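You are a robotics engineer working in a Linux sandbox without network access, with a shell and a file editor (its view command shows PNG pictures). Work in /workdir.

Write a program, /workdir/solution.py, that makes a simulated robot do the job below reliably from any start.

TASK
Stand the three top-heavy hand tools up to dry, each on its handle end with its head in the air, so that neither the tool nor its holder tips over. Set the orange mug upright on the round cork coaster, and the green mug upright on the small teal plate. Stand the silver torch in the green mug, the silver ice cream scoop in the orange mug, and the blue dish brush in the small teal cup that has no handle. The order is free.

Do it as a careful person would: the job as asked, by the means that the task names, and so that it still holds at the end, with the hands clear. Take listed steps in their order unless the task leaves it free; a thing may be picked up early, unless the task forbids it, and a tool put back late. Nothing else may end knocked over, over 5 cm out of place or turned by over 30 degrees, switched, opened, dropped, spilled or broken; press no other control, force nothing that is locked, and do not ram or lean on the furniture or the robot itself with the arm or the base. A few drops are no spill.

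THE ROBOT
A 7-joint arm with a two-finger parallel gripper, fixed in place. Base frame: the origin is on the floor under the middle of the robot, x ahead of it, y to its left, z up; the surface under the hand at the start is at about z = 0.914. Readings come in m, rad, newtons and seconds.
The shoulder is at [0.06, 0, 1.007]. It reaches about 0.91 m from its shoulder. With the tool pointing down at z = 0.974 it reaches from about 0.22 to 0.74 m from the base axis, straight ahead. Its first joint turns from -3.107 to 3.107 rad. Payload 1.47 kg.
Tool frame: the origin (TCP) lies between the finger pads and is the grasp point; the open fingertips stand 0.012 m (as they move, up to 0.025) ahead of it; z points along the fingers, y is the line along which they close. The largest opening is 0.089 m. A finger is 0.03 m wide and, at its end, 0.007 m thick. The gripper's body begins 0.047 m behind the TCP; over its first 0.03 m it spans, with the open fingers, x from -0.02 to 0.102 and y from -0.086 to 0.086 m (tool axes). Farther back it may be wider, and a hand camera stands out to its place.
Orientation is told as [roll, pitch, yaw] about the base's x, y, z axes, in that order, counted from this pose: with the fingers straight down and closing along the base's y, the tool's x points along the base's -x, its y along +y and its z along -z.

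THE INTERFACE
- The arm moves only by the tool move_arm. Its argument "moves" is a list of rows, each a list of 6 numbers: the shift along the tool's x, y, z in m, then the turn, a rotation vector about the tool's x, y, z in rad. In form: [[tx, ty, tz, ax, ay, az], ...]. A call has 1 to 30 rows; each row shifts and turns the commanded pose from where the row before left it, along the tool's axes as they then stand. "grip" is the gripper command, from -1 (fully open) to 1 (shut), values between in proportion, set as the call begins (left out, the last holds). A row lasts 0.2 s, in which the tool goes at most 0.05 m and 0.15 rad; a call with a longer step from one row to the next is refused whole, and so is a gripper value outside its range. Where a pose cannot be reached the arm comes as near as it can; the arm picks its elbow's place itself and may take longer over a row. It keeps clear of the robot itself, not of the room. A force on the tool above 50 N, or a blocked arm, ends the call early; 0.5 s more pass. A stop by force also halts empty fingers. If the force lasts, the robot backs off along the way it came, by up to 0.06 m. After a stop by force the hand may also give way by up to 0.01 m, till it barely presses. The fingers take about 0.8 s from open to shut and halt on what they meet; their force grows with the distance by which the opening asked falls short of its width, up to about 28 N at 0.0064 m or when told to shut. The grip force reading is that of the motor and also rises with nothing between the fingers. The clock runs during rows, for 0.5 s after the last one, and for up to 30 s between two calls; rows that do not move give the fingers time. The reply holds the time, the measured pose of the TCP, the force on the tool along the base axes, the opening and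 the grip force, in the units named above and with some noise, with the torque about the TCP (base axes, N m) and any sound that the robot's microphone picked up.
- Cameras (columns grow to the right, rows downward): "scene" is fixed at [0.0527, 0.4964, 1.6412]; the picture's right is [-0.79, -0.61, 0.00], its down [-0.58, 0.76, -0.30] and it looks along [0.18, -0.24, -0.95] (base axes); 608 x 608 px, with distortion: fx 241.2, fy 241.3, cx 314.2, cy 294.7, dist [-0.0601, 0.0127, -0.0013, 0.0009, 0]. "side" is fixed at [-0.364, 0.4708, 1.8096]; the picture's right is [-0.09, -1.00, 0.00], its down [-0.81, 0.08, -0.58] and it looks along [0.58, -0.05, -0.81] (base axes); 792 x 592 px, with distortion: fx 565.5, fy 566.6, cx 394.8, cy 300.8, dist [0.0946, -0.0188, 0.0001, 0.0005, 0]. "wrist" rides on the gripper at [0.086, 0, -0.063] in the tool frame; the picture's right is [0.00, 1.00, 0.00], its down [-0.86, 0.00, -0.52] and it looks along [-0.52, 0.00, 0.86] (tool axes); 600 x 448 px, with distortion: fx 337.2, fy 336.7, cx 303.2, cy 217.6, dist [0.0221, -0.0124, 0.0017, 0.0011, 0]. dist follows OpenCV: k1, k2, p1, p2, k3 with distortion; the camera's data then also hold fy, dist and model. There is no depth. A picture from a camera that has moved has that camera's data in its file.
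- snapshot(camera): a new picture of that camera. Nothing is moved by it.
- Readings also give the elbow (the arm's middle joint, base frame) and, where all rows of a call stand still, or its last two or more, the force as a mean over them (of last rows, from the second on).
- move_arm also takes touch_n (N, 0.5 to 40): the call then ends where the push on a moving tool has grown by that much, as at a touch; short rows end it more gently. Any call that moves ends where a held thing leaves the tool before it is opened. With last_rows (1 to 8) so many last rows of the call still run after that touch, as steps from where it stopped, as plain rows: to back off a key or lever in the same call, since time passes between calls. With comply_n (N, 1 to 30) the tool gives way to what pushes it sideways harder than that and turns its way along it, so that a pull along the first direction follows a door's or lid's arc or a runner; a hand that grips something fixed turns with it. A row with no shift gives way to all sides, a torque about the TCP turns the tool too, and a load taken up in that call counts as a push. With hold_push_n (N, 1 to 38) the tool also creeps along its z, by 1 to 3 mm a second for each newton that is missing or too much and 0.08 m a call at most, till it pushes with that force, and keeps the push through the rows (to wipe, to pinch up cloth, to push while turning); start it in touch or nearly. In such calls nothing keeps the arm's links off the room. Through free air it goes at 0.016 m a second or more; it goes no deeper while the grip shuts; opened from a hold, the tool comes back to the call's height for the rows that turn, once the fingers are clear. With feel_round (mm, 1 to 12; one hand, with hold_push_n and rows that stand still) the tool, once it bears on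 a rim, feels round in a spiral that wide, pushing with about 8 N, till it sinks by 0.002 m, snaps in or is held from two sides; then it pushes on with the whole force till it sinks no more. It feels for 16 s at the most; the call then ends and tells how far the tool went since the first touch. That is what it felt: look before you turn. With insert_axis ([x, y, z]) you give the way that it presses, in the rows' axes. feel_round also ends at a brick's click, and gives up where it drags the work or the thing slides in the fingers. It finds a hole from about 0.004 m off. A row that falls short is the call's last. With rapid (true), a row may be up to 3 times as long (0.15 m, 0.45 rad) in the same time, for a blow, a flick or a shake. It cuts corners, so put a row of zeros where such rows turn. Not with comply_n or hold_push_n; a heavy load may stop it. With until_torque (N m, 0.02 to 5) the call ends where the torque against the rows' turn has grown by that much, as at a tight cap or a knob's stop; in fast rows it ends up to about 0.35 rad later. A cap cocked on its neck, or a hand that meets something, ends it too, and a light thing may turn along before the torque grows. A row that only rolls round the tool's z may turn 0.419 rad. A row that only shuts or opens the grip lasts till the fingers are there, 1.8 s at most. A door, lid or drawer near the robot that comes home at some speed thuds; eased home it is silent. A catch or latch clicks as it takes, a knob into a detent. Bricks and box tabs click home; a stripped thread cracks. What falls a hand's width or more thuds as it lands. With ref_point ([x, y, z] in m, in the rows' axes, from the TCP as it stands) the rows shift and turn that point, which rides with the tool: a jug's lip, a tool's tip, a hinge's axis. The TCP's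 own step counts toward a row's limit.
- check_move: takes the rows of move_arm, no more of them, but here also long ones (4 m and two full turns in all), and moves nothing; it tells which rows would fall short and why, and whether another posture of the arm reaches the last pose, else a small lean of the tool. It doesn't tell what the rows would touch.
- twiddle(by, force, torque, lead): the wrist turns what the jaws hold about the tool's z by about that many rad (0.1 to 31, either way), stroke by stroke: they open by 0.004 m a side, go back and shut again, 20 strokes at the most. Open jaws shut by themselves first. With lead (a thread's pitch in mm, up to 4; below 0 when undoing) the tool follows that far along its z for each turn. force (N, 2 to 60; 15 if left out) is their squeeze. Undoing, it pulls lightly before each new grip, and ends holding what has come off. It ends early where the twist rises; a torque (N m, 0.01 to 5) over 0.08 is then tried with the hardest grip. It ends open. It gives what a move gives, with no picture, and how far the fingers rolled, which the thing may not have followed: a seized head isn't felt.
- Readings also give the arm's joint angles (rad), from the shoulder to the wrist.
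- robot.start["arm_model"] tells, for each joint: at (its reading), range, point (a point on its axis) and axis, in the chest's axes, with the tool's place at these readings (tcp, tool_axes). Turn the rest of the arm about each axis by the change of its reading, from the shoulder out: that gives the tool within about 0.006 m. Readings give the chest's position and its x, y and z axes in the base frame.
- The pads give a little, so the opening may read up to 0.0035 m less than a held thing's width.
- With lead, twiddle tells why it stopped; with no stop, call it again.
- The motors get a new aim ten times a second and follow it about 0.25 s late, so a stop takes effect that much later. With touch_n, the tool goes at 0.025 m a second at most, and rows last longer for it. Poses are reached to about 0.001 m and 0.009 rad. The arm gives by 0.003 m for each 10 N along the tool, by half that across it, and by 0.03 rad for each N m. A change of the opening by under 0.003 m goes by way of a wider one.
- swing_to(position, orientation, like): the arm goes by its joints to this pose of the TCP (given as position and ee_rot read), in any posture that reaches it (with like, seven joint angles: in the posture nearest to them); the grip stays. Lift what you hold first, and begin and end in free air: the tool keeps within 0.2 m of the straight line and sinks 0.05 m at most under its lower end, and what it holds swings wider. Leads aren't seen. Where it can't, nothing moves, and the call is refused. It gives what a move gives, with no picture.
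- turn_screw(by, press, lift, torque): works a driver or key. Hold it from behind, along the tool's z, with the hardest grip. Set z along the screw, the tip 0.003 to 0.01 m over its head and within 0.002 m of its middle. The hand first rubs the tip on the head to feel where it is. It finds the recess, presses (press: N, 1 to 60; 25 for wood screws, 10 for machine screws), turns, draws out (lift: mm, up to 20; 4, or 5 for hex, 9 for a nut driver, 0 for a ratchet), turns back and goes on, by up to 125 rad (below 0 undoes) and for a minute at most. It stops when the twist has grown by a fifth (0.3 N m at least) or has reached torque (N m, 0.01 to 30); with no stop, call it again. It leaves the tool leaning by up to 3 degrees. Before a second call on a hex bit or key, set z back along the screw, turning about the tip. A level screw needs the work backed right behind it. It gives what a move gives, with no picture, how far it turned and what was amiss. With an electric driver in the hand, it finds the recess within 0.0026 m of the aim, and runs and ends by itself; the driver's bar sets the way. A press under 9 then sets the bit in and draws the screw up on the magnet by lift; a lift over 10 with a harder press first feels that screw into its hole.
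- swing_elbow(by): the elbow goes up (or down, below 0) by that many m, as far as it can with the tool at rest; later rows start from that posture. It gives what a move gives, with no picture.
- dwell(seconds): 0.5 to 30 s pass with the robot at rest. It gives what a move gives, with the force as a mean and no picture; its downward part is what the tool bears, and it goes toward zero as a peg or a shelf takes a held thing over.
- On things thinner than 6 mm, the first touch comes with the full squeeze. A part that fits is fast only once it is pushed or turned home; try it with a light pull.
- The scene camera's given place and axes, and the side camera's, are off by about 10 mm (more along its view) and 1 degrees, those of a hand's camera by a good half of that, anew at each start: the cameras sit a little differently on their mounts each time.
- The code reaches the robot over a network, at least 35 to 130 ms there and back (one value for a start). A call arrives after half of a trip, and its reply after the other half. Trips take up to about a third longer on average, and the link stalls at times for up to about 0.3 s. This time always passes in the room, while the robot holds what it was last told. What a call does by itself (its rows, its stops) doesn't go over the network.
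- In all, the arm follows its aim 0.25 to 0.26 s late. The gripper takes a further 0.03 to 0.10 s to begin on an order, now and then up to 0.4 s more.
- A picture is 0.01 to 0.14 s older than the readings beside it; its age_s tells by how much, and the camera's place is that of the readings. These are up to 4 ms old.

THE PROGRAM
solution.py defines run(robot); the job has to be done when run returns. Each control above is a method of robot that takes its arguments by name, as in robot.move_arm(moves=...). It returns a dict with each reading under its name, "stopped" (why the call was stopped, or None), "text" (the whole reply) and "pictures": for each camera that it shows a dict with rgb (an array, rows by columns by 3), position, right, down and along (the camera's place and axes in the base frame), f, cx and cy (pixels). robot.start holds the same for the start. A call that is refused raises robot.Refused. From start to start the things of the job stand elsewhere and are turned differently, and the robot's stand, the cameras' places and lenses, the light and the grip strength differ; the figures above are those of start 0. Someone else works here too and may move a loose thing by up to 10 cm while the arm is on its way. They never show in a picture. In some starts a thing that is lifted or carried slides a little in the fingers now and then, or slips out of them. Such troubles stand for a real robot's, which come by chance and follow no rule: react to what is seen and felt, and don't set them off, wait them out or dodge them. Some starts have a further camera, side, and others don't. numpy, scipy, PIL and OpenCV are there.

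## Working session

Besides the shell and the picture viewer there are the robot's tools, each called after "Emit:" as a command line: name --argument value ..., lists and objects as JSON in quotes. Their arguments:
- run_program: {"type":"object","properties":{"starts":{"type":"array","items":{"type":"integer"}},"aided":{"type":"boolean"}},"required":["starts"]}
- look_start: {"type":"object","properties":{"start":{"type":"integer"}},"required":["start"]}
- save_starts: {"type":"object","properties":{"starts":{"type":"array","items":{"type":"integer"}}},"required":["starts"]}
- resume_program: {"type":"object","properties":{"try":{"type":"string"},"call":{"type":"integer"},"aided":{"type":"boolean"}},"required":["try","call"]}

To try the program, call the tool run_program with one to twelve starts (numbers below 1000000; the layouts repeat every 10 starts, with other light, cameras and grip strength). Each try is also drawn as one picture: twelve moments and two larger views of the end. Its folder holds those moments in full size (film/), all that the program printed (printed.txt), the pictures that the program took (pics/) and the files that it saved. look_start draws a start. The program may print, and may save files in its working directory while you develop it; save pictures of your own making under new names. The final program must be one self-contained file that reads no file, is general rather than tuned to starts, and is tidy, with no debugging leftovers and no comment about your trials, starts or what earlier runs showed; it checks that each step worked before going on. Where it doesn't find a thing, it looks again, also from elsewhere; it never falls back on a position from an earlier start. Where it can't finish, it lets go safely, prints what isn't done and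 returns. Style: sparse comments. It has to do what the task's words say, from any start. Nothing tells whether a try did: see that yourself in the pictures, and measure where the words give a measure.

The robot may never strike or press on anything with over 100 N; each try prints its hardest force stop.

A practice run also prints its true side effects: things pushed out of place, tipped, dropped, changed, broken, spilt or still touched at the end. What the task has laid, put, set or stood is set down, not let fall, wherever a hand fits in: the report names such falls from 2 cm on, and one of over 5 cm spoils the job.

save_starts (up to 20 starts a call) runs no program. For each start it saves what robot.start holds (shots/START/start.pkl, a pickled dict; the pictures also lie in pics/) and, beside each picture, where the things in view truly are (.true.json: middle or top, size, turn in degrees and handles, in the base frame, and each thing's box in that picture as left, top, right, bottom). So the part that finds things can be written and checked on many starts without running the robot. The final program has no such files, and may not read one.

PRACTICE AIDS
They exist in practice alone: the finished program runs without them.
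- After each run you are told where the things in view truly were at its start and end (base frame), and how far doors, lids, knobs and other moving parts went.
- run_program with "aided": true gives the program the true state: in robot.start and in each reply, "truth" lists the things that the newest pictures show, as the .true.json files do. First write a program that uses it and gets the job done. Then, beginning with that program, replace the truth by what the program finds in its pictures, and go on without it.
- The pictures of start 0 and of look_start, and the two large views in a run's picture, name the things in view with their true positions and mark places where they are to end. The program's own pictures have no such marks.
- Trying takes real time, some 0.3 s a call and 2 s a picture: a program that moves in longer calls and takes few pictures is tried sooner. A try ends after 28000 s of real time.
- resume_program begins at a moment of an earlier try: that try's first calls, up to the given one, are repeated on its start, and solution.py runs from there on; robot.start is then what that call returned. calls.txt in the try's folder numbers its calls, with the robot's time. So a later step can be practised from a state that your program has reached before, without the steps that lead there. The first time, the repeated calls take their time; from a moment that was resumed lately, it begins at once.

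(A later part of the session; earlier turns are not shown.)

```bash
cd /workdir; cat src/40_plan.py src/50_arm.py
```

```text
# ---------------------------------------------------------------- planning

NEVER, DETOUR = 1000.0, 40.0
TURNS = (0, 0.3, -0.3, 0.6, -0.6, 0.9, -0.9, 1.2, -1.2)
STATIONS = {TORCH: (0.143,), SCOOP: (0.122, 0.112), BRUSH: (0.137, 0.1)}
LEAN = 0.4


@functools.lru_cache(None)
def hand_spheres(width):
    half, tip = width / 2, fingertip(width)
    finger = np.vstack([beads((x, half + 0.0035, tip - 0.004, 0.004), (x, half + 0.0035, tip - 0.018, 0.004),
                              (x, half + 0.007, tip - 0.024, 0.007), (x, half + 0.007, tip - 0.04, 0.007), step=0.012)
                        for x in (-0.011, 0, 0.011)]
                       + [beads((0, half + 0.012, tip - 0.052, 0.017), (0, half + 0.024, tip - 0.075, 0.02),
                                (0, 0.018, -0.105, 0.039), step=0.03)])
    camera = beads((0.086, 0, -0.066, 0.023), (0.075, 0, -0.095, 0.014), (0.04, 0, -0.135, 0.014), step=0.03)
    flange = beads((0, 0, -0.14, 0.046), (0, 0, -0.26, 0.05), step=0.04)
    return np.vstack([finger, finger * [1, -1, 1, 1], camera, flange])


def elbow_and_wrist(poses):
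    """Where these joints are for each pose of the hand, with the elbow high."""
    z = poses[:, :3, 2]
    behind = poses[:, :3, 3] - 0.247 * z
    wrist = behind - 0.076 * unit(np.cross(z, np.cross(UP, behind - SHOULDER)))
    reach = np.clip(np.linalg.norm(wrist - SHOULDER, axis=1, keepdims=True), 0.1, 0.648)
    out = unit(wrist - SHOULDER)
    along = (reach ** 2 + 0.298 ** 2 - 0.351 ** 2) / (2 * reach)
    aside = np.sqrt(np.maximum(0.298 ** 2 - along ** 2, 0))
    return SHOULDER + along * out + aside * unit(UP - out * out[:, 2:]), wrist


def cylindrical(T):
    """Azimuth, radius and height of the hand, its turn away from the azimuth, and its tilt."""
    p = T[:3, 3]
    return np.array([azimuth(p), radius(p), p[2], wrap(heading_of(T) - azimuth(p)), tilt_of(T)])


def strain(poses):
    """Cost of coming near the limits of the arm; a wrist that is bent sideways may roll over and lose reach."""
    wrist = elbow_and_wrist(poses)[1]
    reach, out = np.linalg.norm(wrist - SHOULDER, axis=1), radius(wrist.T)
    sideways = np.abs((poses[:, :3, 2] * unit(np.cross(UP, wrist - SHOULDER))).sum(1))
    stretch = reach + 0.14 * ramp(sideways, 0.35, 0.75)
    turn, tilt = np.abs([cylindrical(T)[3:] for T in poses]).T
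    beyond = (stretch > 0.642) | (reach < 0.2) | (out < 0.07) | (turn > 3.03) | (tilt > 1.65)
    return NEVER * beyond + 3 * (ramp(stretch, 0.61, 0.642) + ramp(reach, 0.28, 0.2) + ramp(out, 0.14, 0.07))


def sway(poses):
    """Cost of the singular posture in which a loaded arm sways: upper arm upright, hand in line with the forearm."""
    elbow, wrist = elbow_and_wrist(poses)
    slant = ((elbow - SHOULDER) * (wrist - SHOULDER))[:, :2].sum(1) / radius(wrist.T) / 0.293 - 0.18
    bend = np.arcsin(0.999 * poses[:, 2, 2]) - np.arcsin(unit(wrist - elbow)[:, 2]) + 0.11
    return 12 * ramp(np.hypot(slant, bend), 0.24, 0.1)


def placed(poses, spheres):
    return spheres[:, :3] @ poses[:, :3, :3].transpose(0, 2, 1) + poses[:, None, :3, 3]


def with_forearm(poses, spheres):
    """Centres and radii of the spheres at each pose of the hand, and of five more that cover wrist and forearm."""
    elbow, wrist = elbow_and_wrist(poses)
    aside = 0.04 * unit(np.cross(UP, wrist - SHOULDER))
    forearm = np.stack([wrist + aside, wrist - aside] + [wrist + k * (elbow - wrist) for k in (0.2, 0.4, 0.6)], 1)
    return np.concatenate([placed(poses, spheres), forearm], 1), np.r_[spheres[:, 3], np.full(5, 0.052)]


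class Obstacles:
    """Everything on the counter as spheres; the clutter's extent is only a guess, so it costs but never forbids."""

    def __init__(self, scene, *leaving_out, extra=NOTHING):
        filler = np.zeros((4, 4))
        firm = np.vstack([spheres_of(without(scene.poses, *leaving_out)), extra, filler])
        soft = np.vstack([scene.clutter, filler])
        self.firm, self.soft = ((cKDTree(s[:, :3]), np.r_[s[:, 3], 0]) for s in (firm, soft))
        self.footprints, self.room = cKDTree(firm[:, :2]), scene.room

    @staticmethod
    def gaps(kind, centres, radii):
        tree, sizes = kind
        distance, index = tree.query(centres, 3, distance_upper_bound=0.12)
        return np.minimum((distance - sizes[index]).min(-1), 0.2) - radii

    def risks(self, poses, spheres, arm=True):
        """Cost of bringing spheres near to things at each pose of their frame, which is the hand's if arm."""
        poses = np.array(poses)
        centres, radii = with_forearm(poses, spheres) if arm else (placed(poses, spheres), spheres[:, 3])
        gaps = self.gaps(self.firm, centres, radii)
        if arm:
            gaps = np.minimum(gaps, np.where(radii > 0.025, centres[..., 2] - radii - TOP, 1))
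        cost = 6 * ramp(gaps, np.clip(1.5 * radii, 0.012, 0.04), 0).max(1) ** 2 + NEVER * (gaps.min(1) < 0.001)
        return cost + 3 * ramp(self.gaps(self.soft, centres, radii).min(1), 0.04, -0.02) + (strain(poses) if arm else 0)

    def risk(self, poses, spheres, arm=True):
        return self.risks(poses, spheres, arm).max()

    def lifts(self, poses, spheres, margins):
        """By how much each pose of the hand must rise to keep its margin."""
        centres, radii = with_forearm(poses, spheres)
        lifts = np.maximum(TOP + 0.02 - (centres[..., 2] - radii).min(1), 0)
        tight = np.arange(len(poses))
        for _ in range(14):
            gaps = self.gaps(self.firm, centres[tight] + lifts[tight, None, None] * UP, radii).min(1)
            tight = tight[gaps < margins[tight]]
            lifts[tight] += 0.018
        return lifts

    def harm(self, poses, cargo):
        """Cost of carrying at each pose: a fall from high up, on other things or off the counter would be bad."""
        if not len(cargo):
            return np.zeros(len(poses))
        centres = placed(poses, cargo)
        height = np.maximum((centres[..., 2] - cargo[:, 3]).min(1) - TOP, 0)
        aside = self.footprints.query(centres[:, ::3, :2])[0].min(1)
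        return (sway(poses) + 10 * height + 4 * ramp(height, 0.055, 0.11) + 4 * ramp(aside, 0.04 + 0.3 * height, 0.01)
                + 12 * ramp(self.room(centres.mean(1)), 0.09 + 0.5 * height, 0) ** 2)


def between(a, b, count):
    return [shifted(a, k * (b - a)[:3, 3]) for k in np.linspace(0, 1, count)]


@dataclass
class Grasp:
    hand: np.ndarray
    width: float           # between the pads when held
    opening: float
    hover: float           # height over the grasp from which the thing is seen last
    cost: float


def mug_grasps(T):
    """Mugs are pinched by the rim at one side."""
    for side, turn, (tilt, cost) in itertools.product((1, -1), TURNS, ((0.7, 0), (0.4, 1), (0.95, 1))):
        heading = azimuth(T[:3, 3]) + turn
        p = T[:3, 3] + 0.087 * UP + side * 0.036 * toward(heading + np.pi / 2) - 0.003 * toward(heading)
        yield Grasp(hand_pose(p, heading, tilt), 0.012, 0.036, 0.07, cost + 2 * abs(turn))


def standing_grasps(name, T):
    p = carry(T, np.array([STATIONS[name][0], 0, 0]))
    for turn, (tilt, cost) in itertools.product(TURNS, ((0.9, 0), (0.6, 1), (1.2, 1))):
        yield Grasp(hand_pose(p, azimuth(p) + turn, tilt), 0.044, 0.07, 0.07, cost + 2 * abs(turn))


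def spine_yaw(name, T, p):
    """The direction of a tool where it is nearest to p."""
    centres = carry(T, SHAPES[name].spheres[:, :3])
    x, y, _ = np.gradient(centres, axis=0)[np.linalg.norm(centres - p, axis=1).argmin()]
    return np.arctan2(y, x)


def tool_grasps(name, T):
    """Tools are taken by the head or just under it; other holds only serve to move them to a free place."""
    own = SHAPES[name].spheres
    stations = [(x, 1.5 * i) for i, x in enumerate(STATIONS[name])] + [(x, DETOUR - 50 * x) for x in (0.08, 0.05, 0.02)]
    ways = ((0, 0.07, 0), (0, -0.15, 0.5), (0.13, 0.07, 2), (-0.13, 0.07, 2), (0, 0.25, 2),
            (0, 0.6, DETOUR), (np.pi, -0.1, DETOUR), (np.pi, 0.25, DETOUR), (np.pi, 0.6, DETOUR))
    for (x, price), (turn, tilt, cost), spare, depth in itertools.product(stations, ways, (0.022, 0.016, 0.01),
                                                                          (0.008, 0.016)):
        section = own[np.abs(own[:, 0] - x) < 0.011]
        p, width = carry(T, np.r_[x, section[:, 1:3].mean(0)]), 2 * section[:, 3].max()
        p[2] = max(p[2] + depth, TOP + 0.03) + 0.007 * abs(tilt)
        cost = min(cost + price, DETOUR + 0.1 * (cost + price)) + 100 * (0.022 - spare) + 400 * (depth - 0.008)
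        yield Grasp(hand_pose(p, spine_yaw(name, T, p) + turn, tilt), width, width + spare, 0.11, cost)


def squared_up(name, T, hand):
    """The thing's pose in the hand once the pads have centred it."""
    if name in MUGS:
        grip = np.linalg.inv(hand) @ T
        grip[1, 3] = np.sign(grip[1, 3]) * 0.034
        return grip
    turn = wrap(2 * (heading_of(hand) - spine_yaw(name, T, hand[:3, 3]))) / 2
    grip = np.linalg.inv(hand) @ nudge(frame(hand[:3, 3]), np.r_[0, 0, 0, 0, 0, turn]) @ T
    centres = carry(grip, SHAPES[name].spheres[:, :3])
    grip[1, 3] -= centres[np.linalg.norm(centres, axis=1).argmin(), 1]
    return grip


@dataclass
class Landing:
    """Poses of the thing: over its place, touching down and at rest."""
    over: np.ndarray
    down: np.ndarray
    rest: np.ndarray
    cost: float


def posed(grip, axis, p, heading, elevation):
    """The held thing with its origin at p and its axis raised to elevation, the hand facing along heading."""
    x, _, z = grip[:3, :3] @ axis
    T = hand_pose(np.zeros(3), heading, elevation - np.arctan2(-z, x)) @ grip
    T[:3, 3] = p
    return T


def landing(name, grip, base, turn):
    holder = SHAPES[GOAL[name]]
    p = base[:3, 3] + holder.floor * UP
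    heading = azimuth(p) + turn
    if name in MUGS:
        down = posed(grip, UP, p, heading, np.pi / 2)
        return Landing(shifted(down, 0.035 * UP), down, down, 2 * abs(turn))
    own = SHAPES[name].spheres
    shaft = unit(own[np.abs(own[:, 0] - 0.085).argmin(), :3])
    foot = p - 0.36 * holder.radius * toward(heading) + 0.003 * UP
    down, rest = (posed(grip, shaft, foot, heading, np.pi / 2 - lean) for lean in (LEAN - 0.14, LEAN))
    return Landing(shifted(down, 1.3 * (base[:3, 3] + holder.height * UP - foot)), down, rest, 4 * abs(turn))


def way_out(name, hand, T):
    """Where the open hand goes to leave a thing at T: off a leaning tool's side, else straight up."""
    return shifted(hand, 0.07 * (frame(T[:3, 3], yaw_of(T), rise_of(T))[:3, 2] if stands(name, T) else UP))


def cheapest_landing(options, name, grip, opening, everything, others):
    best = None
    for option in sorted(options, key=lambda option: option.cost):
        if best and option.cost >= best.cost:
            break
        over, down, rest = (T @ np.linalg.inv(grip) for T in (option.over, option.down, option.rest))
        hands = np.array([over, down] + between(rest, way_out(name, rest, option.rest), 3))
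        option.cost += (everything.risk(hands, hand_spheres(opening)) + sway(hands[:3]).max()
                        + others.risk([option.over, option.down, option.rest], SHAPES[name].spheres, False))
        if not best or option.cost < best.cost:
            best = option
    return best


def best_landing(name, grip, opening, scene):
    options = [landing(name, grip, scene.poses[GOAL[name]], turn) for turn in TURNS]
    return cheapest_landing(options, name, grip, opening, Obstacles(scene, name), Obstacles(scene, name, GOAL[name]))


def best_parking(name, grip, opening, scene, near):
    """A free place on the counter near by, with a tool's head pointing away from the robot."""
    obstacles = Obstacles(scene, name)
    spots = plane_grid(near, 0.36, 0.03, TOP).reshape(-1, 3)
    free = np.minimum(scene.room(spots), obstacles.footprints.query(spots[:, :2])[0])
    costs = 20 * ramp(free, 0.15, 0.02) ** 2 + 10 * (np.linalg.norm((spots - near)[:, :2], axis=1) + ramp(radius(spots.T), 0.55, 0.9))
    options = []
    for k, turn in itertools.product(costs.argsort()[:20], (0, 0.8, -0.8, 1.6, -1.6, 2.4, -2.4)):
        p, heading = spots[k], azimuth(spots[k]) + turn
        if name in TOOLS:
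            T = posed(grip, toward(0), p, heading, 0 if grip[0, 0] > 0 else np.pi)
            T = resting(name, p, yaw_of(T), roll_of(T))
            cost = abs(wrap(yaw_of(T) - azimuth(p)))
        else:
            T, cost = posed(grip, UP, p, heading, np.pi / 2), 3 * abs(turn)
        options.append(Landing(shifted(T, 0.035 * UP), T, T, costs[k] + cost))
    return cheapest_landing(options, name, grip, opening, obstacles, obstacles)


def best_grasp(name, scene, shunned=()):
    """The grasp that is safest to take and to set down from, with the landing that goes with it."""
    T = scene.poses[name]
    obstacles = Obstacles(scene, name, extra=carry_spheres(T, HANDLE) if name in MUGS else NOTHING)
    options = mug_grasps(T) if name in MUGS else standing_grasps(name, T) if stands(name, T) else tool_grasps(name, T)
    best = None
    for option in sorted(options, key=lambda option: option.cost):
        if best and option.cost >= best[0].cost:
            break
        direct = option.cost < DETOUR - 5
        way = between(option.hand, shifted(option.hand, option.hover * UP), 6)
        option.cost += obstacles.risk(way, hand_spheres(option.opening))
        option.cost += 4 * sum(np.less(distance(option.hand, hand), (0.008, 0.08)).all() for hand in shunned)
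        end = None
        if direct and option.cost < (best[0].cost if best else NEVER):
            end = best_landing(name, squared_up(name, T, option.hand), option.opening, scene)
            option.cost += min(end.cost, DETOUR)
        if not best or option.cost < best[0].cost:
            best = option, end
    return best


def lattice(a, b):
    """Cylindrical poses from a to b, and in rows beside that line; the hand turns while it is least tilted."""
    d, r = b - a, (a[1] + b[1]) / 2
    along = np.array([d[0] * r, d[1]])
    s = np.linspace(0, 1, int(max(np.linalg.norm(along), abs(d[2]), *np.abs([d[0] + d[3], d[4]]) / 4) / 0.025) + 3)
    early, late = ramp(s, 0, 0.65), ramp(s, 0.35, 1)
    turn, tilt = (early, late) if d[4] > 0.5 else (late, early) if d[4] < -0.5 else (s, s)
    across = np.r_[unit(along[::-1] * [1, -1] + [1e-6, 0]) / [r, 1], 0, 0, 0]
    return (a + d * np.c_[s, s, s, turn, tilt])[:, None] + np.linspace(-0.2, 0.2, 17)[:, None] * across


def cheapest_path(places, tolls):
    """Indices into a grid of places, from the middle of its first row to the middle of its last."""
    pairs = cKDTree(np.argwhere(np.ones(places.shape[:2]))).query_pairs(1.5, output_type="ndarray").T
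    first, places = places.shape[1] // 2, np.vstack(places)
    costs = (np.linalg.norm(places[pairs[0]] - places[pairs[1]], axis=1) + 1e-4) * tolls[pairs].mean(0)
    _, before = csgraph.dijkstra(csr_matrix((costs, pairs), (len(places),) * 2), False, first, True)
    path = [len(places) - 1 - first]
    while path[-1] != first:
        path.append(before[path[-1]])
    return path[::-1]


def best_route(start, goal, spheres, cargo, obstacles):
    """A way round the shoulder that keeps clear of everything; what is carried stays low over free counter."""
    a, b = cylindrical(start), cylindrical(goal)
    scale = np.array([(a[1] + b[1]) / 2, 1, 0, 0.1, 0.1])

    def clear(points):
        poses = np.array([hand_pose(polar(*c[:3]), c[0] + c[3], c[4]) for c in points])
        out = np.minimum(*(np.linalg.norm((points - end) * scale, axis=1) for end in (a, b)))
        poses[:, 2, 3] += obstacles.lifts(poses, spheres, np.minimum(0.01 + 0.3 * out, 0.028 if len(cargo) else 0.045))
        return poses

    grid = lattice(a, b)
    grid[..., 2] = min(a[2], b[2]) if len(cargo) else np.maximum(grid[..., 2], TOP + 0.13)
    poses = clear(np.vstack(grid))
    tolls = 1 + obstacles.harm(poses, cargo) + 1.5 * obstacles.risks(poses, spheres)
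    path = np.vstack(grid)[cheapest_path(grid * scale + poses[:, 2, 3].reshape(-1, 17, 1) * [0, 0, 1, 0, 0], tolls)]
    path[1:-1] = (path[:-2] + 2 * path[1:-1] + path[2:]) / 4
    poses = clear(path)
    ground = np.r_[0, np.cumsum(np.linalg.norm(np.diff(path * scale, axis=0), axis=1))]
    poses[[0, -1], 2, 3] = np.maximum(poses[[0, -1], 2, 3], (a[2], b[2]))
    poses[:, 2, 3] = (poses[:, 2, 3] - 1.2 * np.abs(ground - ground[:, None])).max(1)
    way = np.array([start, *poses, goal])
    steps = np.maximum(np.linalg.norm(np.diff(way[:, :3, 3], axis=0), axis=1), np.diff(ground, prepend=0, append=ground[-1]))
    return 6 * steps @ (1 + obstacles.harm(way[1:], cargo)) + obstacles.risk(way[2:], spheres), list(way[1:])


def carrying_cost(name, grasp, end, scene):
    grip = squared_up(name, scene.poses[name], grasp.hand)
    cargo = carry_spheres(grip, SHAPES[name].spheres)
    return best_route(shifted(grasp.hand, 0.035 * UP), end.over @ np.linalg.inv(grip),
                      np.vstack([hand_spheres(grasp.width), cargo]), cargo, Obstacles(scene, name))[0]


def best_order(todo, scene):
    """The order of the steps in which they hinder each other least, mugs first where it is all the same."""
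    rests = {}

    @functools.lru_cache(None)
    def finish(left):
        options, then = [], copy.copy(scene)
        for name in left:
            if GOAL[name] not in left:
                then.poses = {**scene.poses, **{n: rests[n] for n in todo if n not in left}}
                grasp, end = best_grasp(name, then)
                rests[name] = (end or landing(name, np.eye(4), then.poses[GOAL[name]], 0)).rest
                pinned = Obstacles(then, name).risk([shifted(scene.poses[name], 0.03 * UP)], SHAPES[name].spheres, False)
                cost = grasp.cost + 20 * (pinned >= NEVER) + (name in TOOLS and any(n in MUGS for n in left))
                if name in MUGS and end:
                    cost += 0.5 * min(carrying_cost(name, grasp, end, then), DETOUR)
                later, order = finish(tuple(n for n in left if n != name))
                options.append((cost + later, [name] + order))
        return min(options, default=(0, []))

    return finish(tuple(todo))[1]


# ---------------------------------------------------------------- the arm

class Trouble(Exception):
    """A step did not go as planned."""


class Arm:
    def __init__(self, robot):
        self.robot = robot
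        self.read(robot.start)

    def read(self, reply):
        self.hand = np.eye(4)
        self.hand[:3, :3] = Rotation.from_euler("xyz", reply["ee_rot"]).as_matrix() @ FINGERS_DOWN
        self.hand[:3, 3] = reply["position"]
        self.width = reply["gripper_width"]
        self.swivel, self.twist = np.abs(reply["joint angles"])[[2, 4]]
        return reply.get("stopped")

    def glide(self, poses, pace=0.04, **options):
        """Pass through the poses; returns why the arm was stopped, if it was."""
        rows, here = [], self.hand
        for pose in poses:
            if pose is not poses[-1] and np.allclose(pose, here, atol=0.002):
                continue
            step = np.linalg.inv(here) @ pose
            shift, turn = step[:3, 3], Rotation.from_matrix(step[:3, :3]).as_rotvec()
            n = int(max(np.linalg.norm(shift) / pace, np.linalg.norm(turn) / (3.3 * pace))) + 1
            rows += [np.r_[Rotation.from_rotvec(-turn * i / n).apply(shift / n), turn / n].tolist() for i in range(n)]
            here = pose
        rows.append([0.0] * 6)
        for i in range(0, len(rows), 30):
            if stop := self.read(self.robot.move_arm(moves=rows[i:i + 30], **options)):
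                return stop
        return None

    def feel(self, poses, force):
        """Move slowly till a touch; returns whether there was one."""
        return bool(self.glide(poses, touch_n=force))

    def open_to(self, width):
        self.read(self.robot.move_arm(moves=[[0.0] * 6], grip=float(np.clip(1 - 2 * width / WIDEST, -1, 1))))

    def raise_elbow(self):
        if 0.45 < self.swivel < 1.4:
            self.read(self.robot.swing_elbow(by=0.15))

    def unfold(self, angle):
        """Take up a posture with the elbow high and the camera on the far side of the hand."""
        self.read(self.robot.swing_to(position=polar(angle, 0.34, 1.23).tolist(),
                                      orientation=[0, 0.6, float(wrap(angle - np.pi))],
                                      like=[float(angle), -0.5, 0, 2, 0, 1.2, 0]))
```

```bash
cd /workdir; cat src/60_job.py; cat ana.py
```

```text
# ---------------------------------------------------------------- the job

ATTEMPTS = 7


def overview(p):
    """A hand pose from which the camera has p a little above the middle of its picture."""
    tilt = np.clip(0.54 + 1.3 * (radius(p) - 0.5), 0.15, 1.0)
    hand = hand_pose(np.zeros(3), azimuth(p), tilt)
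    return shifted(hand, np.r_[p[:2], (TOP + p[2]) / 2 + 0.03] - carry(hand, np.array([-0.08, 0, 0.26])))


class Job:
    def __init__(self, robot):
        self.robot, self.arm, self.scene = robot, Arm(robot), Scene()
        self.mount, self.facing, self.view = np.zeros(6), None, None
        self.hand_from_camera = np.linalg.inv(camera_pose(robot.start["pictures"]["wrist"])) @ self.arm.hand
        self.held = self.grip = self.grasp = self.marks = None
        self.attempts, self.shunned = dict.fromkeys(SHAPES, 0), []

    # ---- seeing

    def look(self):
        """Take a picture, and see in it how a held tool now sits in the fingers."""
        picture = self.robot.snapshot(camera="wrist")["pictures"]["wrist"]
        hand = camera_pose(picture) @ self.hand_from_camera
        self.view = View(picture, hand, self.arm.width)
        self.view.remount(self.mount)
        if self.held:
            self.grip = self.marks.follow(self.view) if self.marks else self.grip
            self.view = self.view.behind(solids({self.held: hand @ self.grip}), 12)
        return self.view

    def visit(self, *stops):
        views = []
        for angle, r, turn, tilt in stops:
            self.travel(hand_pose(polar(angle, r, 1.23), angle + turn, tilt))
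            views.append(self.look())
        return views

    def tour(self, skew=0.0, done=()):
        """Pictures of the whole counter, but for the directions in done."""
        near = [a for a in self.facing + skew + np.array([-0.85, -0.3, 0.3, 0.85]) if all(abs(a - b) > 0.2 for b in done)]
        return self.visit(*[(a, 0.36, 0.3 * (-1) ** i, 0.45) for i, a in enumerate(near)],
                          *[(self.facing + skew + a, 0.53, 0, 0.8) for a in (0.8, 0.25, -0.35)])

    def survey(self):
        """Learn how the camera sits on its mount, where the counter is and what stands on it."""
        start = np.clip(azimuth(self.arm.hand[:3, 3]), -1.0, 1.0)
        self.arm.unfold(start)
        self.arm.open_to(0)
        views = self.visit((start - 0.3, 0.36, 0.5, 0.45), (start + 0.3, 0.36, -0.5, 0.45))
        self.mount = calibrate(views)
        self.facing = counter_edge(views)[0]
        views += self.tour(done=(start - 0.3, start + 0.3))
        self.mount = calibrate(views)
        for name in VESSELS + (COASTER, PLATE) + TOOLS:
            self.scene.spot(views, name, LIKELY)
        edge = counter_edge(views)
        self.facing = edge[0]
        self.scene.clutter = standing_clutter(views, self.scene.poses, edge)
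        self.scene.ground = free_ground(views, self.scene.poses, edge)

    def shown(self, name, hand):
        """The share of a thing that a picture like the last would show from this pose of the hand."""
        shape = SHAPES[name]
        marks = shape.spheres[:, :3] if name in TOOLS else disc(shape.radius + 0.01, shape.height)
        return self.view.shows(carry(self.view.hand @ np.linalg.inv(hand) @ self.scene.poses[name], marks)[None]).mean()

    def viewpoints(self, name, base):
        """Poses near base from which the thing can be seen, best first."""
        angle, r, z, turn, tilt = cylindrical(base)
        obstacles, options = Obstacles(self.scene, self.held), []
        for back, aside, up in itertools.product((0, 0.06, 0.12, 0.18), (0, 0.06, -0.06, 0.12, -0.12), (0, 0.04, 0.09)):
            hand = hand_pose(polar(angle + aside / r, r - back, z + up), angle + aside / r + turn, tilt)
            options.append((12 * (1 - self.shown(name, hand)) + 4 * (back + abs(aside)) + 10 * up
                            + obstacles.risk([hand], self.spheres()) + 0.7 * obstacles.harm(hand[None], self.cargo())[0], hand))
        return [hand for cost, hand in sorted(options, key=lambda option: option[0]) if cost < NEVER]

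    def seek(self, name, base):
        """Look for a thing about where it was, from several places if need be."""
        tried = []
        for hand in self.viewpoints(name, base):
            if len(tried) < 4 and all(distance(hand, other)[0] > 0.11 for other in tried):
                tried.append(hand)
                self.travel(hand)
                if self.scene.take_in(self.look(), name, self.held):
                    return True
        return False

    def find(self, name):
        """Find a thing with the hand empty: where it was, else anywhere on the counter."""
        if self.arm.swivel > 1.0 or self.arm.twist > 1.3:
            self.untwist()
        if name in self.scene.poses and self.seek(name, overview(middle_of(name, self.scene.poses[name]))):
            return
        self.scene.lost.add(name)
        self.arm.open_to(0)
        if not self.scene.spot(self.tour(0.25 * np.sin(2 * self.attempts[name] + 1)), name, LIKELY):
            self.scene.poses.pop(name, None)
            raise Trouble(f"the {name} is not to be seen")

    # ---- moving

    def cargo(self):
        return carry_spheres(self.grip, SHAPES[self.held].spheres) if self.held else NOTHING

    def spheres(self):
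        return np.vstack([hand_spheres(round(self.arm.width, 3)), self.cargo()])

    def holding(self):
        return 0.3 * self.grasp.width < self.arm.width < self.grasp.width + 0.009

    def check_hold(self):
        if self.held and not self.holding():
            raise Trouble(f"the {self.held} slipped out")

    def move(self, poses, pace):
        way, stop = [self.arm.hand, *poses], self.arm.glide(poses, pace)
        self.check_hold()
        if stop:
            raise Trouble(stop)
        off, turned = np.transpose([distance(self.arm.hand, pose) for pose in way])
        if off[-1] > 0.015 or turned[-1] > 0.08:
            self.arm.glide(way[np.argmin(off + 0.1 * turned)::-1][:8], pace)
            raise Trouble("the arm fell short of its pose")

    def travel(self, goal):
        self.arm.raise_elbow()
        cost, poses = best_route(self.arm.hand, goal, self.spheres(), self.cargo(), Obstacles(self.scene, self.held))
        if cost >= NEVER:
            raise Trouble("there is no free way")
        self.move(poses, 0.03 if self.held else 0.045)

    def untwist(self):
        angle = self.facing + np.clip(azimuth(self.arm.hand[:3, 3]) - self.facing, -0.6, 0.6)
        try:
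            self.travel(hand_pose(polar(angle, 0.36, 1.25), angle, 0.8))
        except Trouble:
            if self.arm.hand[2, 3] < 1.17:
                raise
        self.arm.unfold(angle)

    # ---- handling

    def hover(self, grasp):
        above = shifted(grasp.hand, grasp.hover * UP)
        if abs(self.arm.width - grasp.opening) > 0.002:
            self.arm.open_to(grasp.opening)
        if distance(self.arm.hand, above)[0] > 0.03 or distance(self.arm.hand, above)[1] > 0.11:
            self.travel(above)

    def approach(self, name):
        """Come to hover over the thing; returns the grasp as seen from there."""
        poses = self.scene.poses
        for _ in range(4):
            grasp, _ = best_grasp(name, self.scene, self.shunned)
            if grasp.cost >= NEVER:
                raise Trouble(f"there is no room to take the {name}")
            before = dict(poses)
            self.hover(grasp)
            if not self.scene.take_in(self.look(), name):
                self.find(name)
            if all(apart(middle_of(n, T), middle_of(n, poses[n])) < 0.012 for n, T in before.items()):
                if name in MUGS:
                    poses[name][:3, :3] = before[name][:3, :3]
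                if distance(before[name], poses[name])[1] < 0.1:
                    return replace(grasp, hand=poses[name] @ np.linalg.inv(before[name]) @ grasp.hand)
        raise Trouble(f"the {name} is not where it seemed")

    def pick(self, name):
        self.grasp = grasp = self.approach(name)
        self.shunned.append(grasp.hand)
        self.hover(grasp)
        self.arm.feel([shifted(grasp.hand, (grasp.hover - 0.01) * UP), grasp.hand], 4)
        if distance(self.arm.hand, grasp.hand)[0] > 0.007:
            raise Trouble(f"the fingers met something on their way to the {name}")
        self.arm.open_to(0)
        if not self.holding():
            self.arm.open_to(grasp.opening)
            raise Trouble(f"the fingers missed the {name}")
        self.shunned.pop()
        self.grip, self.marks = squared_up(name, self.scene.poses[name], self.arm.hand), None
        if name in TOOLS and grasp.cost < DETOUR - 5:
            self.marks = Marks(self.look(), name, self.view.hand @ self.grip)
        self.held = name
        self.move([shifted(self.arm.hand, 0.035 * UP)], 0.015)
        self.look()

    def hand_for(self, T):
        return T @ np.linalg.inv(self.grip)

    def landing(self):
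        if self.held in TOOLS and GOAL[self.held] in MUGS and not self.scene.done(GOAL[self.held]):
            raise Trouble(f"the {GOAL[self.held]} is off its place")
        end = best_landing(self.held, self.grip, self.grasp.opening, self.scene)
        if end.cost >= NEVER or self.grasp.cost > DETOUR - 5:
            raise Trouble(f"the {self.held} needs another hold")
        return end

    def deliver(self, name):
        for _ in range(3):
            if not self.seek(GOAL[name], self.hand_for(self.landing().over)):
                self.scene.lost.add(GOAL[name])
                raise Trouble(f"the {GOAL[name]} is not to be seen")
            self.travel(self.hand_for(self.landing().over))
            if name in TOOLS:
                self.look()
            if self.set_down(self.landing(), 0.018):
                return
        raise Trouble(f"the {name} does not go down to its place")

    def park(self):
        near = middle_of(self.held, self.arm.hand @ self.grip)
        end = best_parking(self.held, self.grip, self.grasp.opening, self.scene, near)
        self.travel(self.hand_for(end.over))
        if not self.set_down(end, 0.04):
            raise Trouble(f"the {self.held} does not reach the counter")

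    def set_down(self, end, highest):
        """Lower the held thing till it bears, and let go if that is at the right height."""
        over, down = self.hand_for(end.over), self.hand_for(end.down)
        self.move([over], 0.02)
        touched = self.arm.feel([down, shifted(down, -0.012 * UP)], 2.5)
        high = self.arm.hand[2, 3] - down[2, 3]
        self.check_hold()
        if not touched or not -0.011 < high < highest:
            self.move([over], 0.02)
            return False
        if distance(end.down, end.rest)[1] > 0.01:
            self.arm.feel([self.hand_for(shifted(end.rest, high * UP))], 2.5)
        self.let_go(end.rest)
        return True

    def let_go(self, T):
        name, self.held = self.held, None
        self.scene.poses[name] = T
        self.scene.lost.add(name)
        self.arm.open_to(self.grasp.opening)
        self.move([way_out(name, self.arm.hand, T)], 0.02)
        self.look()

    def recover(self):
        """End with the hand empty and clear of the counter."""
        for last in (False, False, True):
            try:
                if self.held and not self.holding():
                    self.scene.fell(self.held, self.arm.hand @ self.grip)
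                    self.held = None
                elif self.held and not last:
                    self.park()
                elif self.held:
                    self.arm.feel([shifted(self.arm.hand, (TOP - self.arm.hand[2, 3]) * UP)], 3)
                    self.let_go(self.arm.hand @ self.grip)
                if self.arm.hand[2, 3] < TOP + 0.15:
                    self.move([shifted(self.arm.hand, (TOP + 0.16 - self.arm.hand[2, 3]) * UP)], 0.02)
                self.look()
                return
            except (Trouble, self.robot.Refused) as trouble:
                print(f"While making the hand free: {trouble}")

    # ---- the whole

    def transfer(self, name):
        self.find(name)
        for _ in range(2):
            if not self.scene.done(name, slack=0):
                self.pick(name)
                self.deliver(name)
                self.find(name)

    def next_step(self, checked):
        """What to do next and with which thing; None once all is in place and seen so, or past helping."""
        scene, hopeful = self.scene, [name for name in SHAPES if self.attempts[name] < ATTEMPTS]
        todo = [name for name in GOAL if name in hopeful and not (scene.done(name) or {name, GOAL[name]} & scene.lost)]
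        todo = [name for name in todo if GOAL[name] not in MUGS or GOAL[name] in todo or scene.done(GOAL[name])]
        for name in hopeful:
            if name in scene.lost and (name in scene.poses or not self.attempts[name] or not todo):
                return self.find, name
        if todo:
            return self.transfer, best_order(todo, scene)[0]
        return next(((self.find, name) for name in VESSELS + TOOLS if name in hopeful and name not in checked), None)

    def attempt(self, act, *names):
        try:
            act(*names)
            return True
        except (Trouble, self.robot.Refused) as trouble:
            print(f"Trouble: {trouble}")
            self.recover()
            return False

    def work(self):
        surveyed, checked = any(self.attempt(self.survey) for _ in range(3)), set()
        while surveyed and (step := self.next_step(checked)):
            act, name = step
            checked = checked | {name} if act == self.find else set()
            worked = self.attempt(act, name)
            self.attempts[name] += 1 if act == self.transfer else 0 if worked else 2
        for name in GOAL:
            if not self.scene.done(name):
                print(f"Not done: the {name} is not at its place, the {GOAL[name]}.")


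def run(robot):
    Job(robot).work()
from dev import *
from S import *
import re
np.set_printoptions(precision=3,suppress=True,linewidth=200)
def loadrun(d):
    L=pickle.load(open(d+'/log.pkl','rb'))
    for l in L:
        l['v']=View(l['pic'],handof(l['last']),l['last']['gripper_width']) if l['cam']=='wrist' else View(l['pic'])
        if l['cam']=='wrist': l['v'].remount(L[-1]['mount'])
    return L
def raw(l,poses):
    """truth entries by my names"""
    out={}
    for t in l['truth'] or []:
        if 'centre' not in t or 'size' not in t: continue
        if t['name']=='mug':
            c=[n for n in MUGS if n in poses]
            if not c: continue
            n=min(c,key=lambda n:apart(poses[n][:3,3],t['centre']))
        elif t['name'] in NM: n=NM[t['name']]
        else: continue
        out[n]=t
    return out
CEN={TORCH:(0.0835,0,0),SCOOP:(0.095,0,-0.003),BRUSH:(0.085,0,0.006),ORANGE:(0.0188,0,0.0475),GREEN:(0.0188,0,0.0475),CUP:(0,0,0.0375),PLATE:(0,0,0.012),COASTER:(0,0,0.0035)}
def verdict(last):
    out=[]
    def axis(n):
        t=last[n]; return np.array(t['centre'])-(0.0188*toward(np.radians(t['yaw'])) if n in MUGS else 0)
    for n in GOAL:
        if n not in last or GOAL[n] not in last: out.append(f'{n[:5]} ??'); continue
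        off=apart(axis(n),axis(GOAL[n]))*1000; t=last[n]
        ok=(off<15 and t['tilt']<3) if n in MUGS else (off<30 and 0.985<t['centre'][2]<1.02 and 45<t['tilt']<135)
        out.append(f"{n[:5]} {off:.0f}/{t['tilt']}"+('' if ok else ' BAD'))
    return ', '.join(out)
def report(d):
    L=pickle.load(open(d+'/log.pkl','rb')); print('==',d); last={}
    for i,l in enumerate(L):
        P=dict(l['poses']); H=handof(l['last'])
        if l['held']: P[l['held']]=H@(l['seen_grip'] if l.get('seen_grip') is not None else l['grip'])
        R=raw(l,P)
        for n,t in R.items():
            if n==l['held']:
                T=P[n]; e=H[:3,:3].T@(t['centre']-carry(T,np.array(CEN[n])))*1000
                tl=np.degrees(np.arccos(np.clip(T[2,2],-1,1)))
                if np.linalg.norm(e)>6 or abs(t['tilt']-tl)>4.5: print(f'  {i} {l["tag"][9:]} held {n[:6]} err(hand)',e.round(),'tilt',t['tilt'],round(tl),'w',l['last']['gripper_width'])
                last.pop(n,None)
            else:
                if n in last and (np.linalg.norm(np.subtract(t['centre'],last[n]['centre']))>0.004 or abs(t['tilt']-last[n]['tilt'])>3):
                    print(f'  {i} {l["tag"]} MOVED {n[:6]}',np.subtract(t['centre'],last[n]['centre']),'yaw',t['yaw']-last[n]['yaw'],'tilt',t['tilt'],'since',last[n]['i'])
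                last[n]=dict(t,i=i)
    txt=open(d+'/log.txt').read()
    for s in txt.splitlines():
        if s.startswith('TROUBLE') or '!!' in s or 'Traceback' in s or 'NOT SEEN' in s or 'DROP' in s: print('  ',s.strip()[-130:])
    print('   touch',re.findall(r'NOTE touch \S+ (.*)',txt),'min elbow',min(map(float,re.findall(r' el (\S+)',txt))),'pics',len(L),'clock',L[-1]['last']['clock'],re.findall(r'END cpu \d+',txt),'min in_hand',min(re.findall(r'in_hand (\S+)',txt),default=0))
    if L[0]['truth']: print('   end',verdict(last))
if __name__=='__main__':
    for a in sys.argv[1:]:
        for d in sorted(glob.glob(f'runs/{a}*')): report(d)
```

```bash
cd /workdir; ls runs/018_start87 runs/018_start87/film | head -50; grep -n -v " pic " runs/018_start87/log.txt | sed -n 30,110p | cut -c1-230
```

```text
runs/018_start87:
calls.txt
film
film.png
log.pkl
log.txt
pics
printed.txt
scene.pkl
solution.py

runs/018_start87/film:
00_0s.png
01_23s.png
02_67s.png
03_102s.png
04_128s.png
05_171s.png
06_204s.png
07_260s.png
08_308s.png
09_388s.png
10_458s.png
11_537s.png
41:   spot green mug 0.92 [0.579 0.483 0.914] [174.   0.   0.]
42:30 83.0 cpu0.3 move_ transfer>pick>approach>hover>travel 10 {} [0.6021, 0.4552, 1.0718] w 0.0359 F [-0.4, 0.2, 0.9] el 1.2653 J [1.0, 0.3, -0.4, 1.6, 0.3, 0.5, -0.3]
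44:   spot green mug 0.60 [0.58  0.482 0.914] [-180.   -0.    0.]
45:32 86.8 cpu0.2 move_ transfer>pick 4 {'touch_n': 4} [0.6024, 0.4532, 1.001] w 0.0359 F [0.1, -0.4, -0.1] el 1.2581 J [1.0, 0.4, -0.3, 1.7, 0.4, 0.3, -0.3]
46:33 88.0 cpu0.0 move_ transfer>pick 1 {'grip': 1.0} [0.6019, 0.4537, 1.0013] w 0.0116 F [-1.7, 0.7, 1.4] el 1.2581 J [1.0, 0.4, -0.3, 1.7, 0.4, 0.3, -0.3]
47:34 89.3 cpu0.0 move_ transfer>pick 4 {} [0.6028, 0.4526, 1.0352] w 0.0116 F [0.0, 0.1, -3.6] el 1.2629 J [1.0, 0.4, -0.3, 1.7, 0.3, 0.4, -0.3]
49:   route 12.3 sway 0 h 3 3 3 3 3 3 3 3 3 5 5 5 5 4
50:36 96.6 cpu0.7 move_ transfer>deliver>seek>travel 30 {} [0.109, 0.6246, 1.057] w 0.0116 F [0.0, -0.7, -3.2] el 1.2968 J [1.5, 0.1, -0.0, 2.0, 0.1, 0.4, -0.1]
51:37 98.1 cpu0.0 move_ transfer>deliver>seek>travel 5 {} [0.046, 0.6154, 1.0445] w 0.0116 F [0.3, 0.3, -2.5] el 1.2949 J [1.6, 0.0, 0.0, 2.1, 0.1, 0.3, -0.1]
53:   spot teal plate 0.54 [0.067 0.676 0.914] [0. 0. 0.]
54:   route 3.2 sway 0 h 4 6 4 4
55:39 101.4 cpu1.3 move_ transfer>deliver>travel 7 {} [0.1005, 0.6723, 1.039] w 0.0116 F [0.8, -0.2, -3.9] el 1.2793 J [1.6, 0.2, -0.1, 1.8, 0.1, 0.4, -0.2]
56:40 102.4 cpu0.0 move_ transfer>deliver>set_down 2 {} [0.1008, 0.6726, 1.0431] w 0.0116 F [-0.1, -0.5, -2.5] el 1.2819 J [1.6, 0.2, -0.1, 1.8, 0.1, 0.4, -0.2]
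57:41 104.8 cpu0.0 move_ transfer>deliver>set_down 3 {'touch_n': 2.5} [0.1014, 0.6738, 1.0069] w 0.0116 F [0.4, -0.5, -1.8] el 1.2731 J [1.6, 0.3, -0.1, 1.9, 0.2, 0.3, -0.2] STOP stopped in row 2: the force on the tool changed by 
58:NOTE touch green 0
59:42 106.0 cpu0.0 move_ transfer>deliver>set_down>let_go 1 {'grip': 0.19} [0.1015, 0.6739, 1.007] w 0.036 F [0.3, 0.0, 0.3] el 1.2731 J [1.6, 0.3, -0.1, 1.9, 0.2, 0.3, -0.2]
60:43 107.5 cpu0.0 move_ transfer>deliver>set_down>let_go 5 {} [0.1002, 0.6746, 1.0773] w 0.036 F [0.2, 0.3, -0.6] el 1.2801 J [1.6, 0.2, -0.1, 1.8, 0.1, 0.5, -0.1]
62:45 110.1 cpu0.2 move_ transfer>find>seek>travel 9 {} [0.0667, 0.5507, 1.189] w 0.036 F [-0.3, -0.9, 0.8] el 1.3046 J [1.6, -0.3, -0.0, 2.0, -0.0, 0.6, 0.0]
64:   spot green mug 0.95 [0.069 0.679 0.919] [-141.   -0.    0.]
65:47 116.2 cpu3.1 move_ transfer>find>seek>travel 12 {} [0.1124, 0.3694, 1.2249] w 0.036 F [0.1, -1.2, -0.7] el 1.2795 J [1.5, -0.6, -0.1, 2.0, -0.1, 1.3, 0.0]
67:   spot dish brush 0.79 [0.35  0.221 0.925] [61.  3. 83.]
68:   spot torch 1.00 [0.117 0.401 0.936] [43.  0.  0.]
69:49 118.1 cpu0.7 move_ transfer>pick>approach>hover 1 {'grip': -0.48} [0.1124, 0.3695, 1.225] w 0.0663 F [0.0, -0.4, -0.5] el 1.2815 J [1.5, -0.6, -0.1, 2.0, -0.1, 1.3, 0.0]
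70:50 120.9 cpu0.0 move_ transfer>pick>approach>hover>travel 11 {} [0.1541, 0.4371, 1.053] w 0.0663 F [-0.4, 0.8, -0.2] el 1.3051 J [1.3, -0.2, 0.0, 2.0, -0.0, 1.3, 0.6]
72:   spot torch 1.00 [0.115 0.4   0.936] [43.  0.  0.]
73:52 127.6 cpu1.6 move_ transfer>pick 5 {'touch_n': 4} [0.1534, 0.4367, 0.9427] w 0.0663 F [-0.6, -0.4, 0.1] el 1.3025 J [1.3, -0.1, 0.1, 2.2, -0.0, 1.0, 0.6]
74:53 129.3 cpu0.0 move_ transfer>pick 1 {'grip': 1.0} [0.1534, 0.4367, 0.943] w 0.0433 F [0.2, -0.4, 0.1] el 1.3035 J [1.3, -0.1, 0.1, 2.2, -0.0, 0.9, 0.6]
76:   in_hand 0.70 still 0.54 foot moved 7.9 mm 3.3 deg
77:55 131.4 cpu0.7 move_ transfer>pick 4 {} [0.1548, 0.4357, 0.979] w 0.0433 F [-0.5, -0.4, -1.7] el 1.3056 J [1.3, -0.1, 0.1, 2.2, -0.0, 1.1, 0.6]
79:   in_hand 0.66 still 0.66 foot moved 0.5 mm 0.4 deg
80:   route 12.9 sway 1 h 4 4 4 5 6 6 6 9 12
81:57 138.2 cpu0.6 move_ transfer>deliver>seek>travel 28 {} [-0.0216, 0.5284, 1.1817] w 0.0433 F [-0.5, -0.4, -2.7] el 1.3039 J [1.8, -0.3, -0.1, 2.5, 0.1, -0.5, -0.1]
83:   in_hand 0.71 still 0.71 foot moved 0.8 mm 0.3 deg
84:   spot green mug 0.79 [0.07  0.678 0.919] [-180.   -0.    0.]
85:   route 13.9 sway 0 h 12 12 12 12 14 12
86:DROP torch 1 [-0.0217, 0.5286, 1.1821] 1.38
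87:59 143.9 cpu0.9 move_ transfer>deliver>travel 13 {} [-0.0219, 0.5284, 1.1823] w 0.0002 F [0.1, 0.7, 0.1] el 1.3014 J [1.8, -0.3, -0.0, 2.5, 0.1, -0.5, -0.1] STOP injected drop
88:TROUBLE the torch slipped out transfer>deliver>travel>check_hold
90:61 146.8 cpu0.1 move_ find>seek>travel 11 {} [0.0697, 0.5543, 1.1881] w 0.0002 F [-0.7, 0.7, -0.6] el 1.3062 J [1.5, -0.3, 0.0, 2.0, 0.0, 0.6, -0.0]
92:   spot green mug 0.96 [0.068 0.677 0.919] [-144.   -0.    0.]
93:63 151.3 cpu1.9 move_ find>seek>travel 10 {} [-0.0107, 0.4462, 1.2142] w 0.0002 F [0.3, 0.4, 0.0] el 1.2907 J [1.6, -0.5, 0.1, 2.0, 0.1, 1.0, -0.0]
95:   spot torch 0.92 [0.02  0.566 0.956] [47. -0. -0.]
96:65 159.8 cpu4.5 move_ transfer>find>seek>travel 17 {} [0.2898, 0.3812, 1.2085] w 0.0002 F [-1.1, 0.4, -0.6] el 1.2889 J [1.3, -0.5, -0.2, 2.0, -0.1, 1.0, 0.1]
98:   spot dish brush 0.79 [0.353 0.219 0.921] [59.  0.  0.]
99:   spot orange mug 0.97 [0.324 0.44  0.914] [-30.  -0.   0.]
100:67 163.4 cpu2.4 move_ transfer>pick>approach>hover 1 {'grip': 0.19} [0.2896, 0.3814, 1.2085] w 0.0361 F [-0.1, 0.4, -1.1] el 1.2896 J [1.3, -0.5, -0.2, 2.0, -0.1, 1.0, 0.1]
101:68 166.0 cpu0.0 move_ transfer>pick>approach>hover>travel 10 {} [0.2928, 0.4555, 1.072] w 0.0361 F [0.1, 0.1, 0.6] el 1.3026 J [1.3, -0.3, -0.1, 2.4, -0.2, 0.4, 0.2]
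103:   spot orange mug 0.67 [0.324 0.441 0.914] [-33.  -0.   0.]
104:70 170.7 cpu1.0 move_ transfer>pick 4 {'touch_n': 4} [0.2914, 0.4573, 0.9999] w 0.0361 F [0.0, 1.2, 0.2] el 1.3055 J [1.2, -0.2, -0.1, 2.5, -0.3, 0.2, 0.3]
105:71 171.8 cpu0.0 move_ transfer>pick 1 {'grip': 1.0} [0.2919, 0.4573, 1.0001] w 0.0132 F [1.1, -0.4, -0.4] el 1.3028 J [1.2, -0.2, -0.1, 2.5, -0.3, 0.2, 0.3]
106:72 173.2 cpu0.0 move_ transfer>pick 4 {} [0.2901, 0.4578, 1.0357] w 0.0132 F [0.4, 0.6, -2.4] el 1.3026 J [1.2, -0.3, -0.1, 2.4, -0.2, 0.3, 0.3]
108:   route 0.5 sway 0 h 4 4 4
109:74 175.6 cpu0.4 move_ transfer>deliver>seek>travel 7 {} [0.2344, 0.4301, 1.042] w 0.0132 F [0.1, 0.1, -3.5] el 1.2938 J [1.3, -0.5, -0.1, 2.6, -0.2, 0.3, 0.2]
111:   spot cork coaster 0.99 [0.254 0.551 0.914] [0. 0. 0.]
112:   route 3.8 sway 0 h 4 4 4 4 4
113:76 179.3 cpu1.1 move_ transfer>deliver>travel 10 {} [0.2218, 0.56, 1.0409] w 0.0132 F [0.1, -0.3, -2.5] el 1.3039 J [1.3, -0.1, -0.0, 2.2, -0.1, 0.3, 0.2]
114:77 180.3 cpu0.0 move_ transfer>deliver>set_down 2 {} [0.221, 0.5598, 1.0426] w 0.0132 F [0.2, -0.3, -2.7] el 1.3005 J [1.3, -0.1, -0.0, 2.2, -0.1, 0.3, 0.2]
115:78 182.6 cpu0.0 move_ transfer>deliver>set_down 3 {'touch_n': 2.5} [0.2218, 0.5596, 1.0075] w 0.0132 F [-0.3, -0.2, -2.0] el 1.2979 J [1.3, -0.0, -0.0, 2.2, -0.2, 0.2, 0.2] STOP stopped in row 2: the force on the tool changed 
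116:NOTE touch orang 0
117:79 183.7 cpu0.0 move_ transfer>deliver>set_down>let_go 1 {'grip': 0.19} [0.2218, 0.5596, 1.0075] w 0.0356 F [0.4, 0.1, -0.6] el 1.3006 J [1.3, -0.0, -0.0, 2.2, -0.2, 0.2, 0.2]
118:80 185.3 cpu0.0 move_ transfer>deliver>set_down>let_go 5 {} [0.2217, 0.559, 1.0784] w 0.0356 F [0.8, -0.6, 0.3] el 1.3051 J [1.3, -0.1, -0.0, 2.1, -0.1, 0.4, 0.1]
120:82 187.8 cpu0.1 move_ transfer>find>seek>travel 9 {} [0.2237, 0.4607, 1.2024] w 0.0356 F [-0.1, 0.9, 0.1] el 1.2989 J [1.3, -0.4, -0.1, 2.0, -0.1, 0.9, 0.0]
122:   spot torch 1.00 [0.02  0.56  0.956] [54. -0. -0.]
123:   spot orange mug 0.95 [0.255 0.552 0.921] [-15.  -0.   0.]
124:84 193.3 cpu1.8 move_ transfer>find>seek>travel 16 {} [0.3392, 0.2093, 1.2209] w 0.0356 F [-0.3, 0.3, 1.3] el 1.2734 J [1.0, -0.6, -0.2, 2.0, -0.2, 1.4, 0.2]
126:   spot dish brush 1.00 [0.353 0.218 0.921] [58.  0.  0.]
127:86 194.7 cpu0.4 move_ transfer>pick>approach>hover 1 {'grip': -0.14} [0.3392, 0.2094, 1.2208] w 0.0503 F [-0.2, 1.0, -0.7] el 1.2734 J [1.0, -0.6, -0.2, 2.0, -0.2, 1.4, 0.2]
128:87 197.5 cpu0.0 move_ transfer>pick>approach>hover>travel 11 {} [0.3794, 0.2588, 1.0535] w 0.0503 F [-0.2, 0.8, -0.2] el 1.3028 J [1.1, -0.3, -0.4, 2.1, -0.1, 1.3, -0.2]
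130:   spot dish brush 0.97 [0.353 0.217 0.921] [58.  0.  0.]
131:89 203.1 cpu0.4 move_ transfer>pick 5 {'touch_n': 4} [0.377, 0.2563, 0.9444] w 0.0503 F [-0.1, -0.5, 0.2] el 1.3039 J [1.1, -0.2, -0.4, 2.4, -0.1, 0.9, -0.3]
132:90 204.2 cpu0.0 move_ transfer>pick 1 {'grip': 1.0} [0.377, 0.2563, 0.9445] w 0.0278 F [-0.5, -0.3, -0.3] el 1.3039 J [1.1, -0.2, -0.4, 2.4, -0.1, 0.9, -0.3]
134:   in_hand 0.56 still 0.56 foot moved 4.1 mm 0.9 deg
135:92 206.7 cpu1.1 move_ transfer>pick 4 {} [0.3766, 0.2571, 0.9786] w 0.0278 F [-0.2, 0.5, -0.7] el 1.3052 J [1.1, -0.3, -0.4, 2.3, -0.1, 1.1, -0.2]
137:   in_hand 0.66 still 0.66 foot moved 0.2 mm 0.1 deg
138:   route 5.1 sway 0 h 3 3 3 3 4 4 6 9
139:94 212.7 cpu0.4 move_ transfer>deliver>seek>travel 25 {} [0.3859, 0.2773, 1.1451] w 0.0278 F [-0.4, -0.3, -1.1] el 1.2597 J [0.6, -0.7, -0.0, 2.9, -0.5, -0.3, 0.4]
141:   in_hand 0.64 still 0.64 foot moved 0.5 mm 0.5 deg
142:   spot teal cup 0.80 [0.523 0.244 0.914] [0. 0. 0.]
143:   route 9.2 sway 0 h 9 9 9 9 9
144:DROP dish brush 1 [0.3851, 0.2767, 1.1451] 1.31
145:96 218.1 cpu0.3 move_ transfer>deliver>travel 12 {} [0.3851, 0.2767, 1.1451] w 0.0 F [-0.3, 1.2, 0.3] el 1.2561 J [0.6, -0.7, -0.0, 2.9, -0.5, -0.3, 0.4] STOP injected drop
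```

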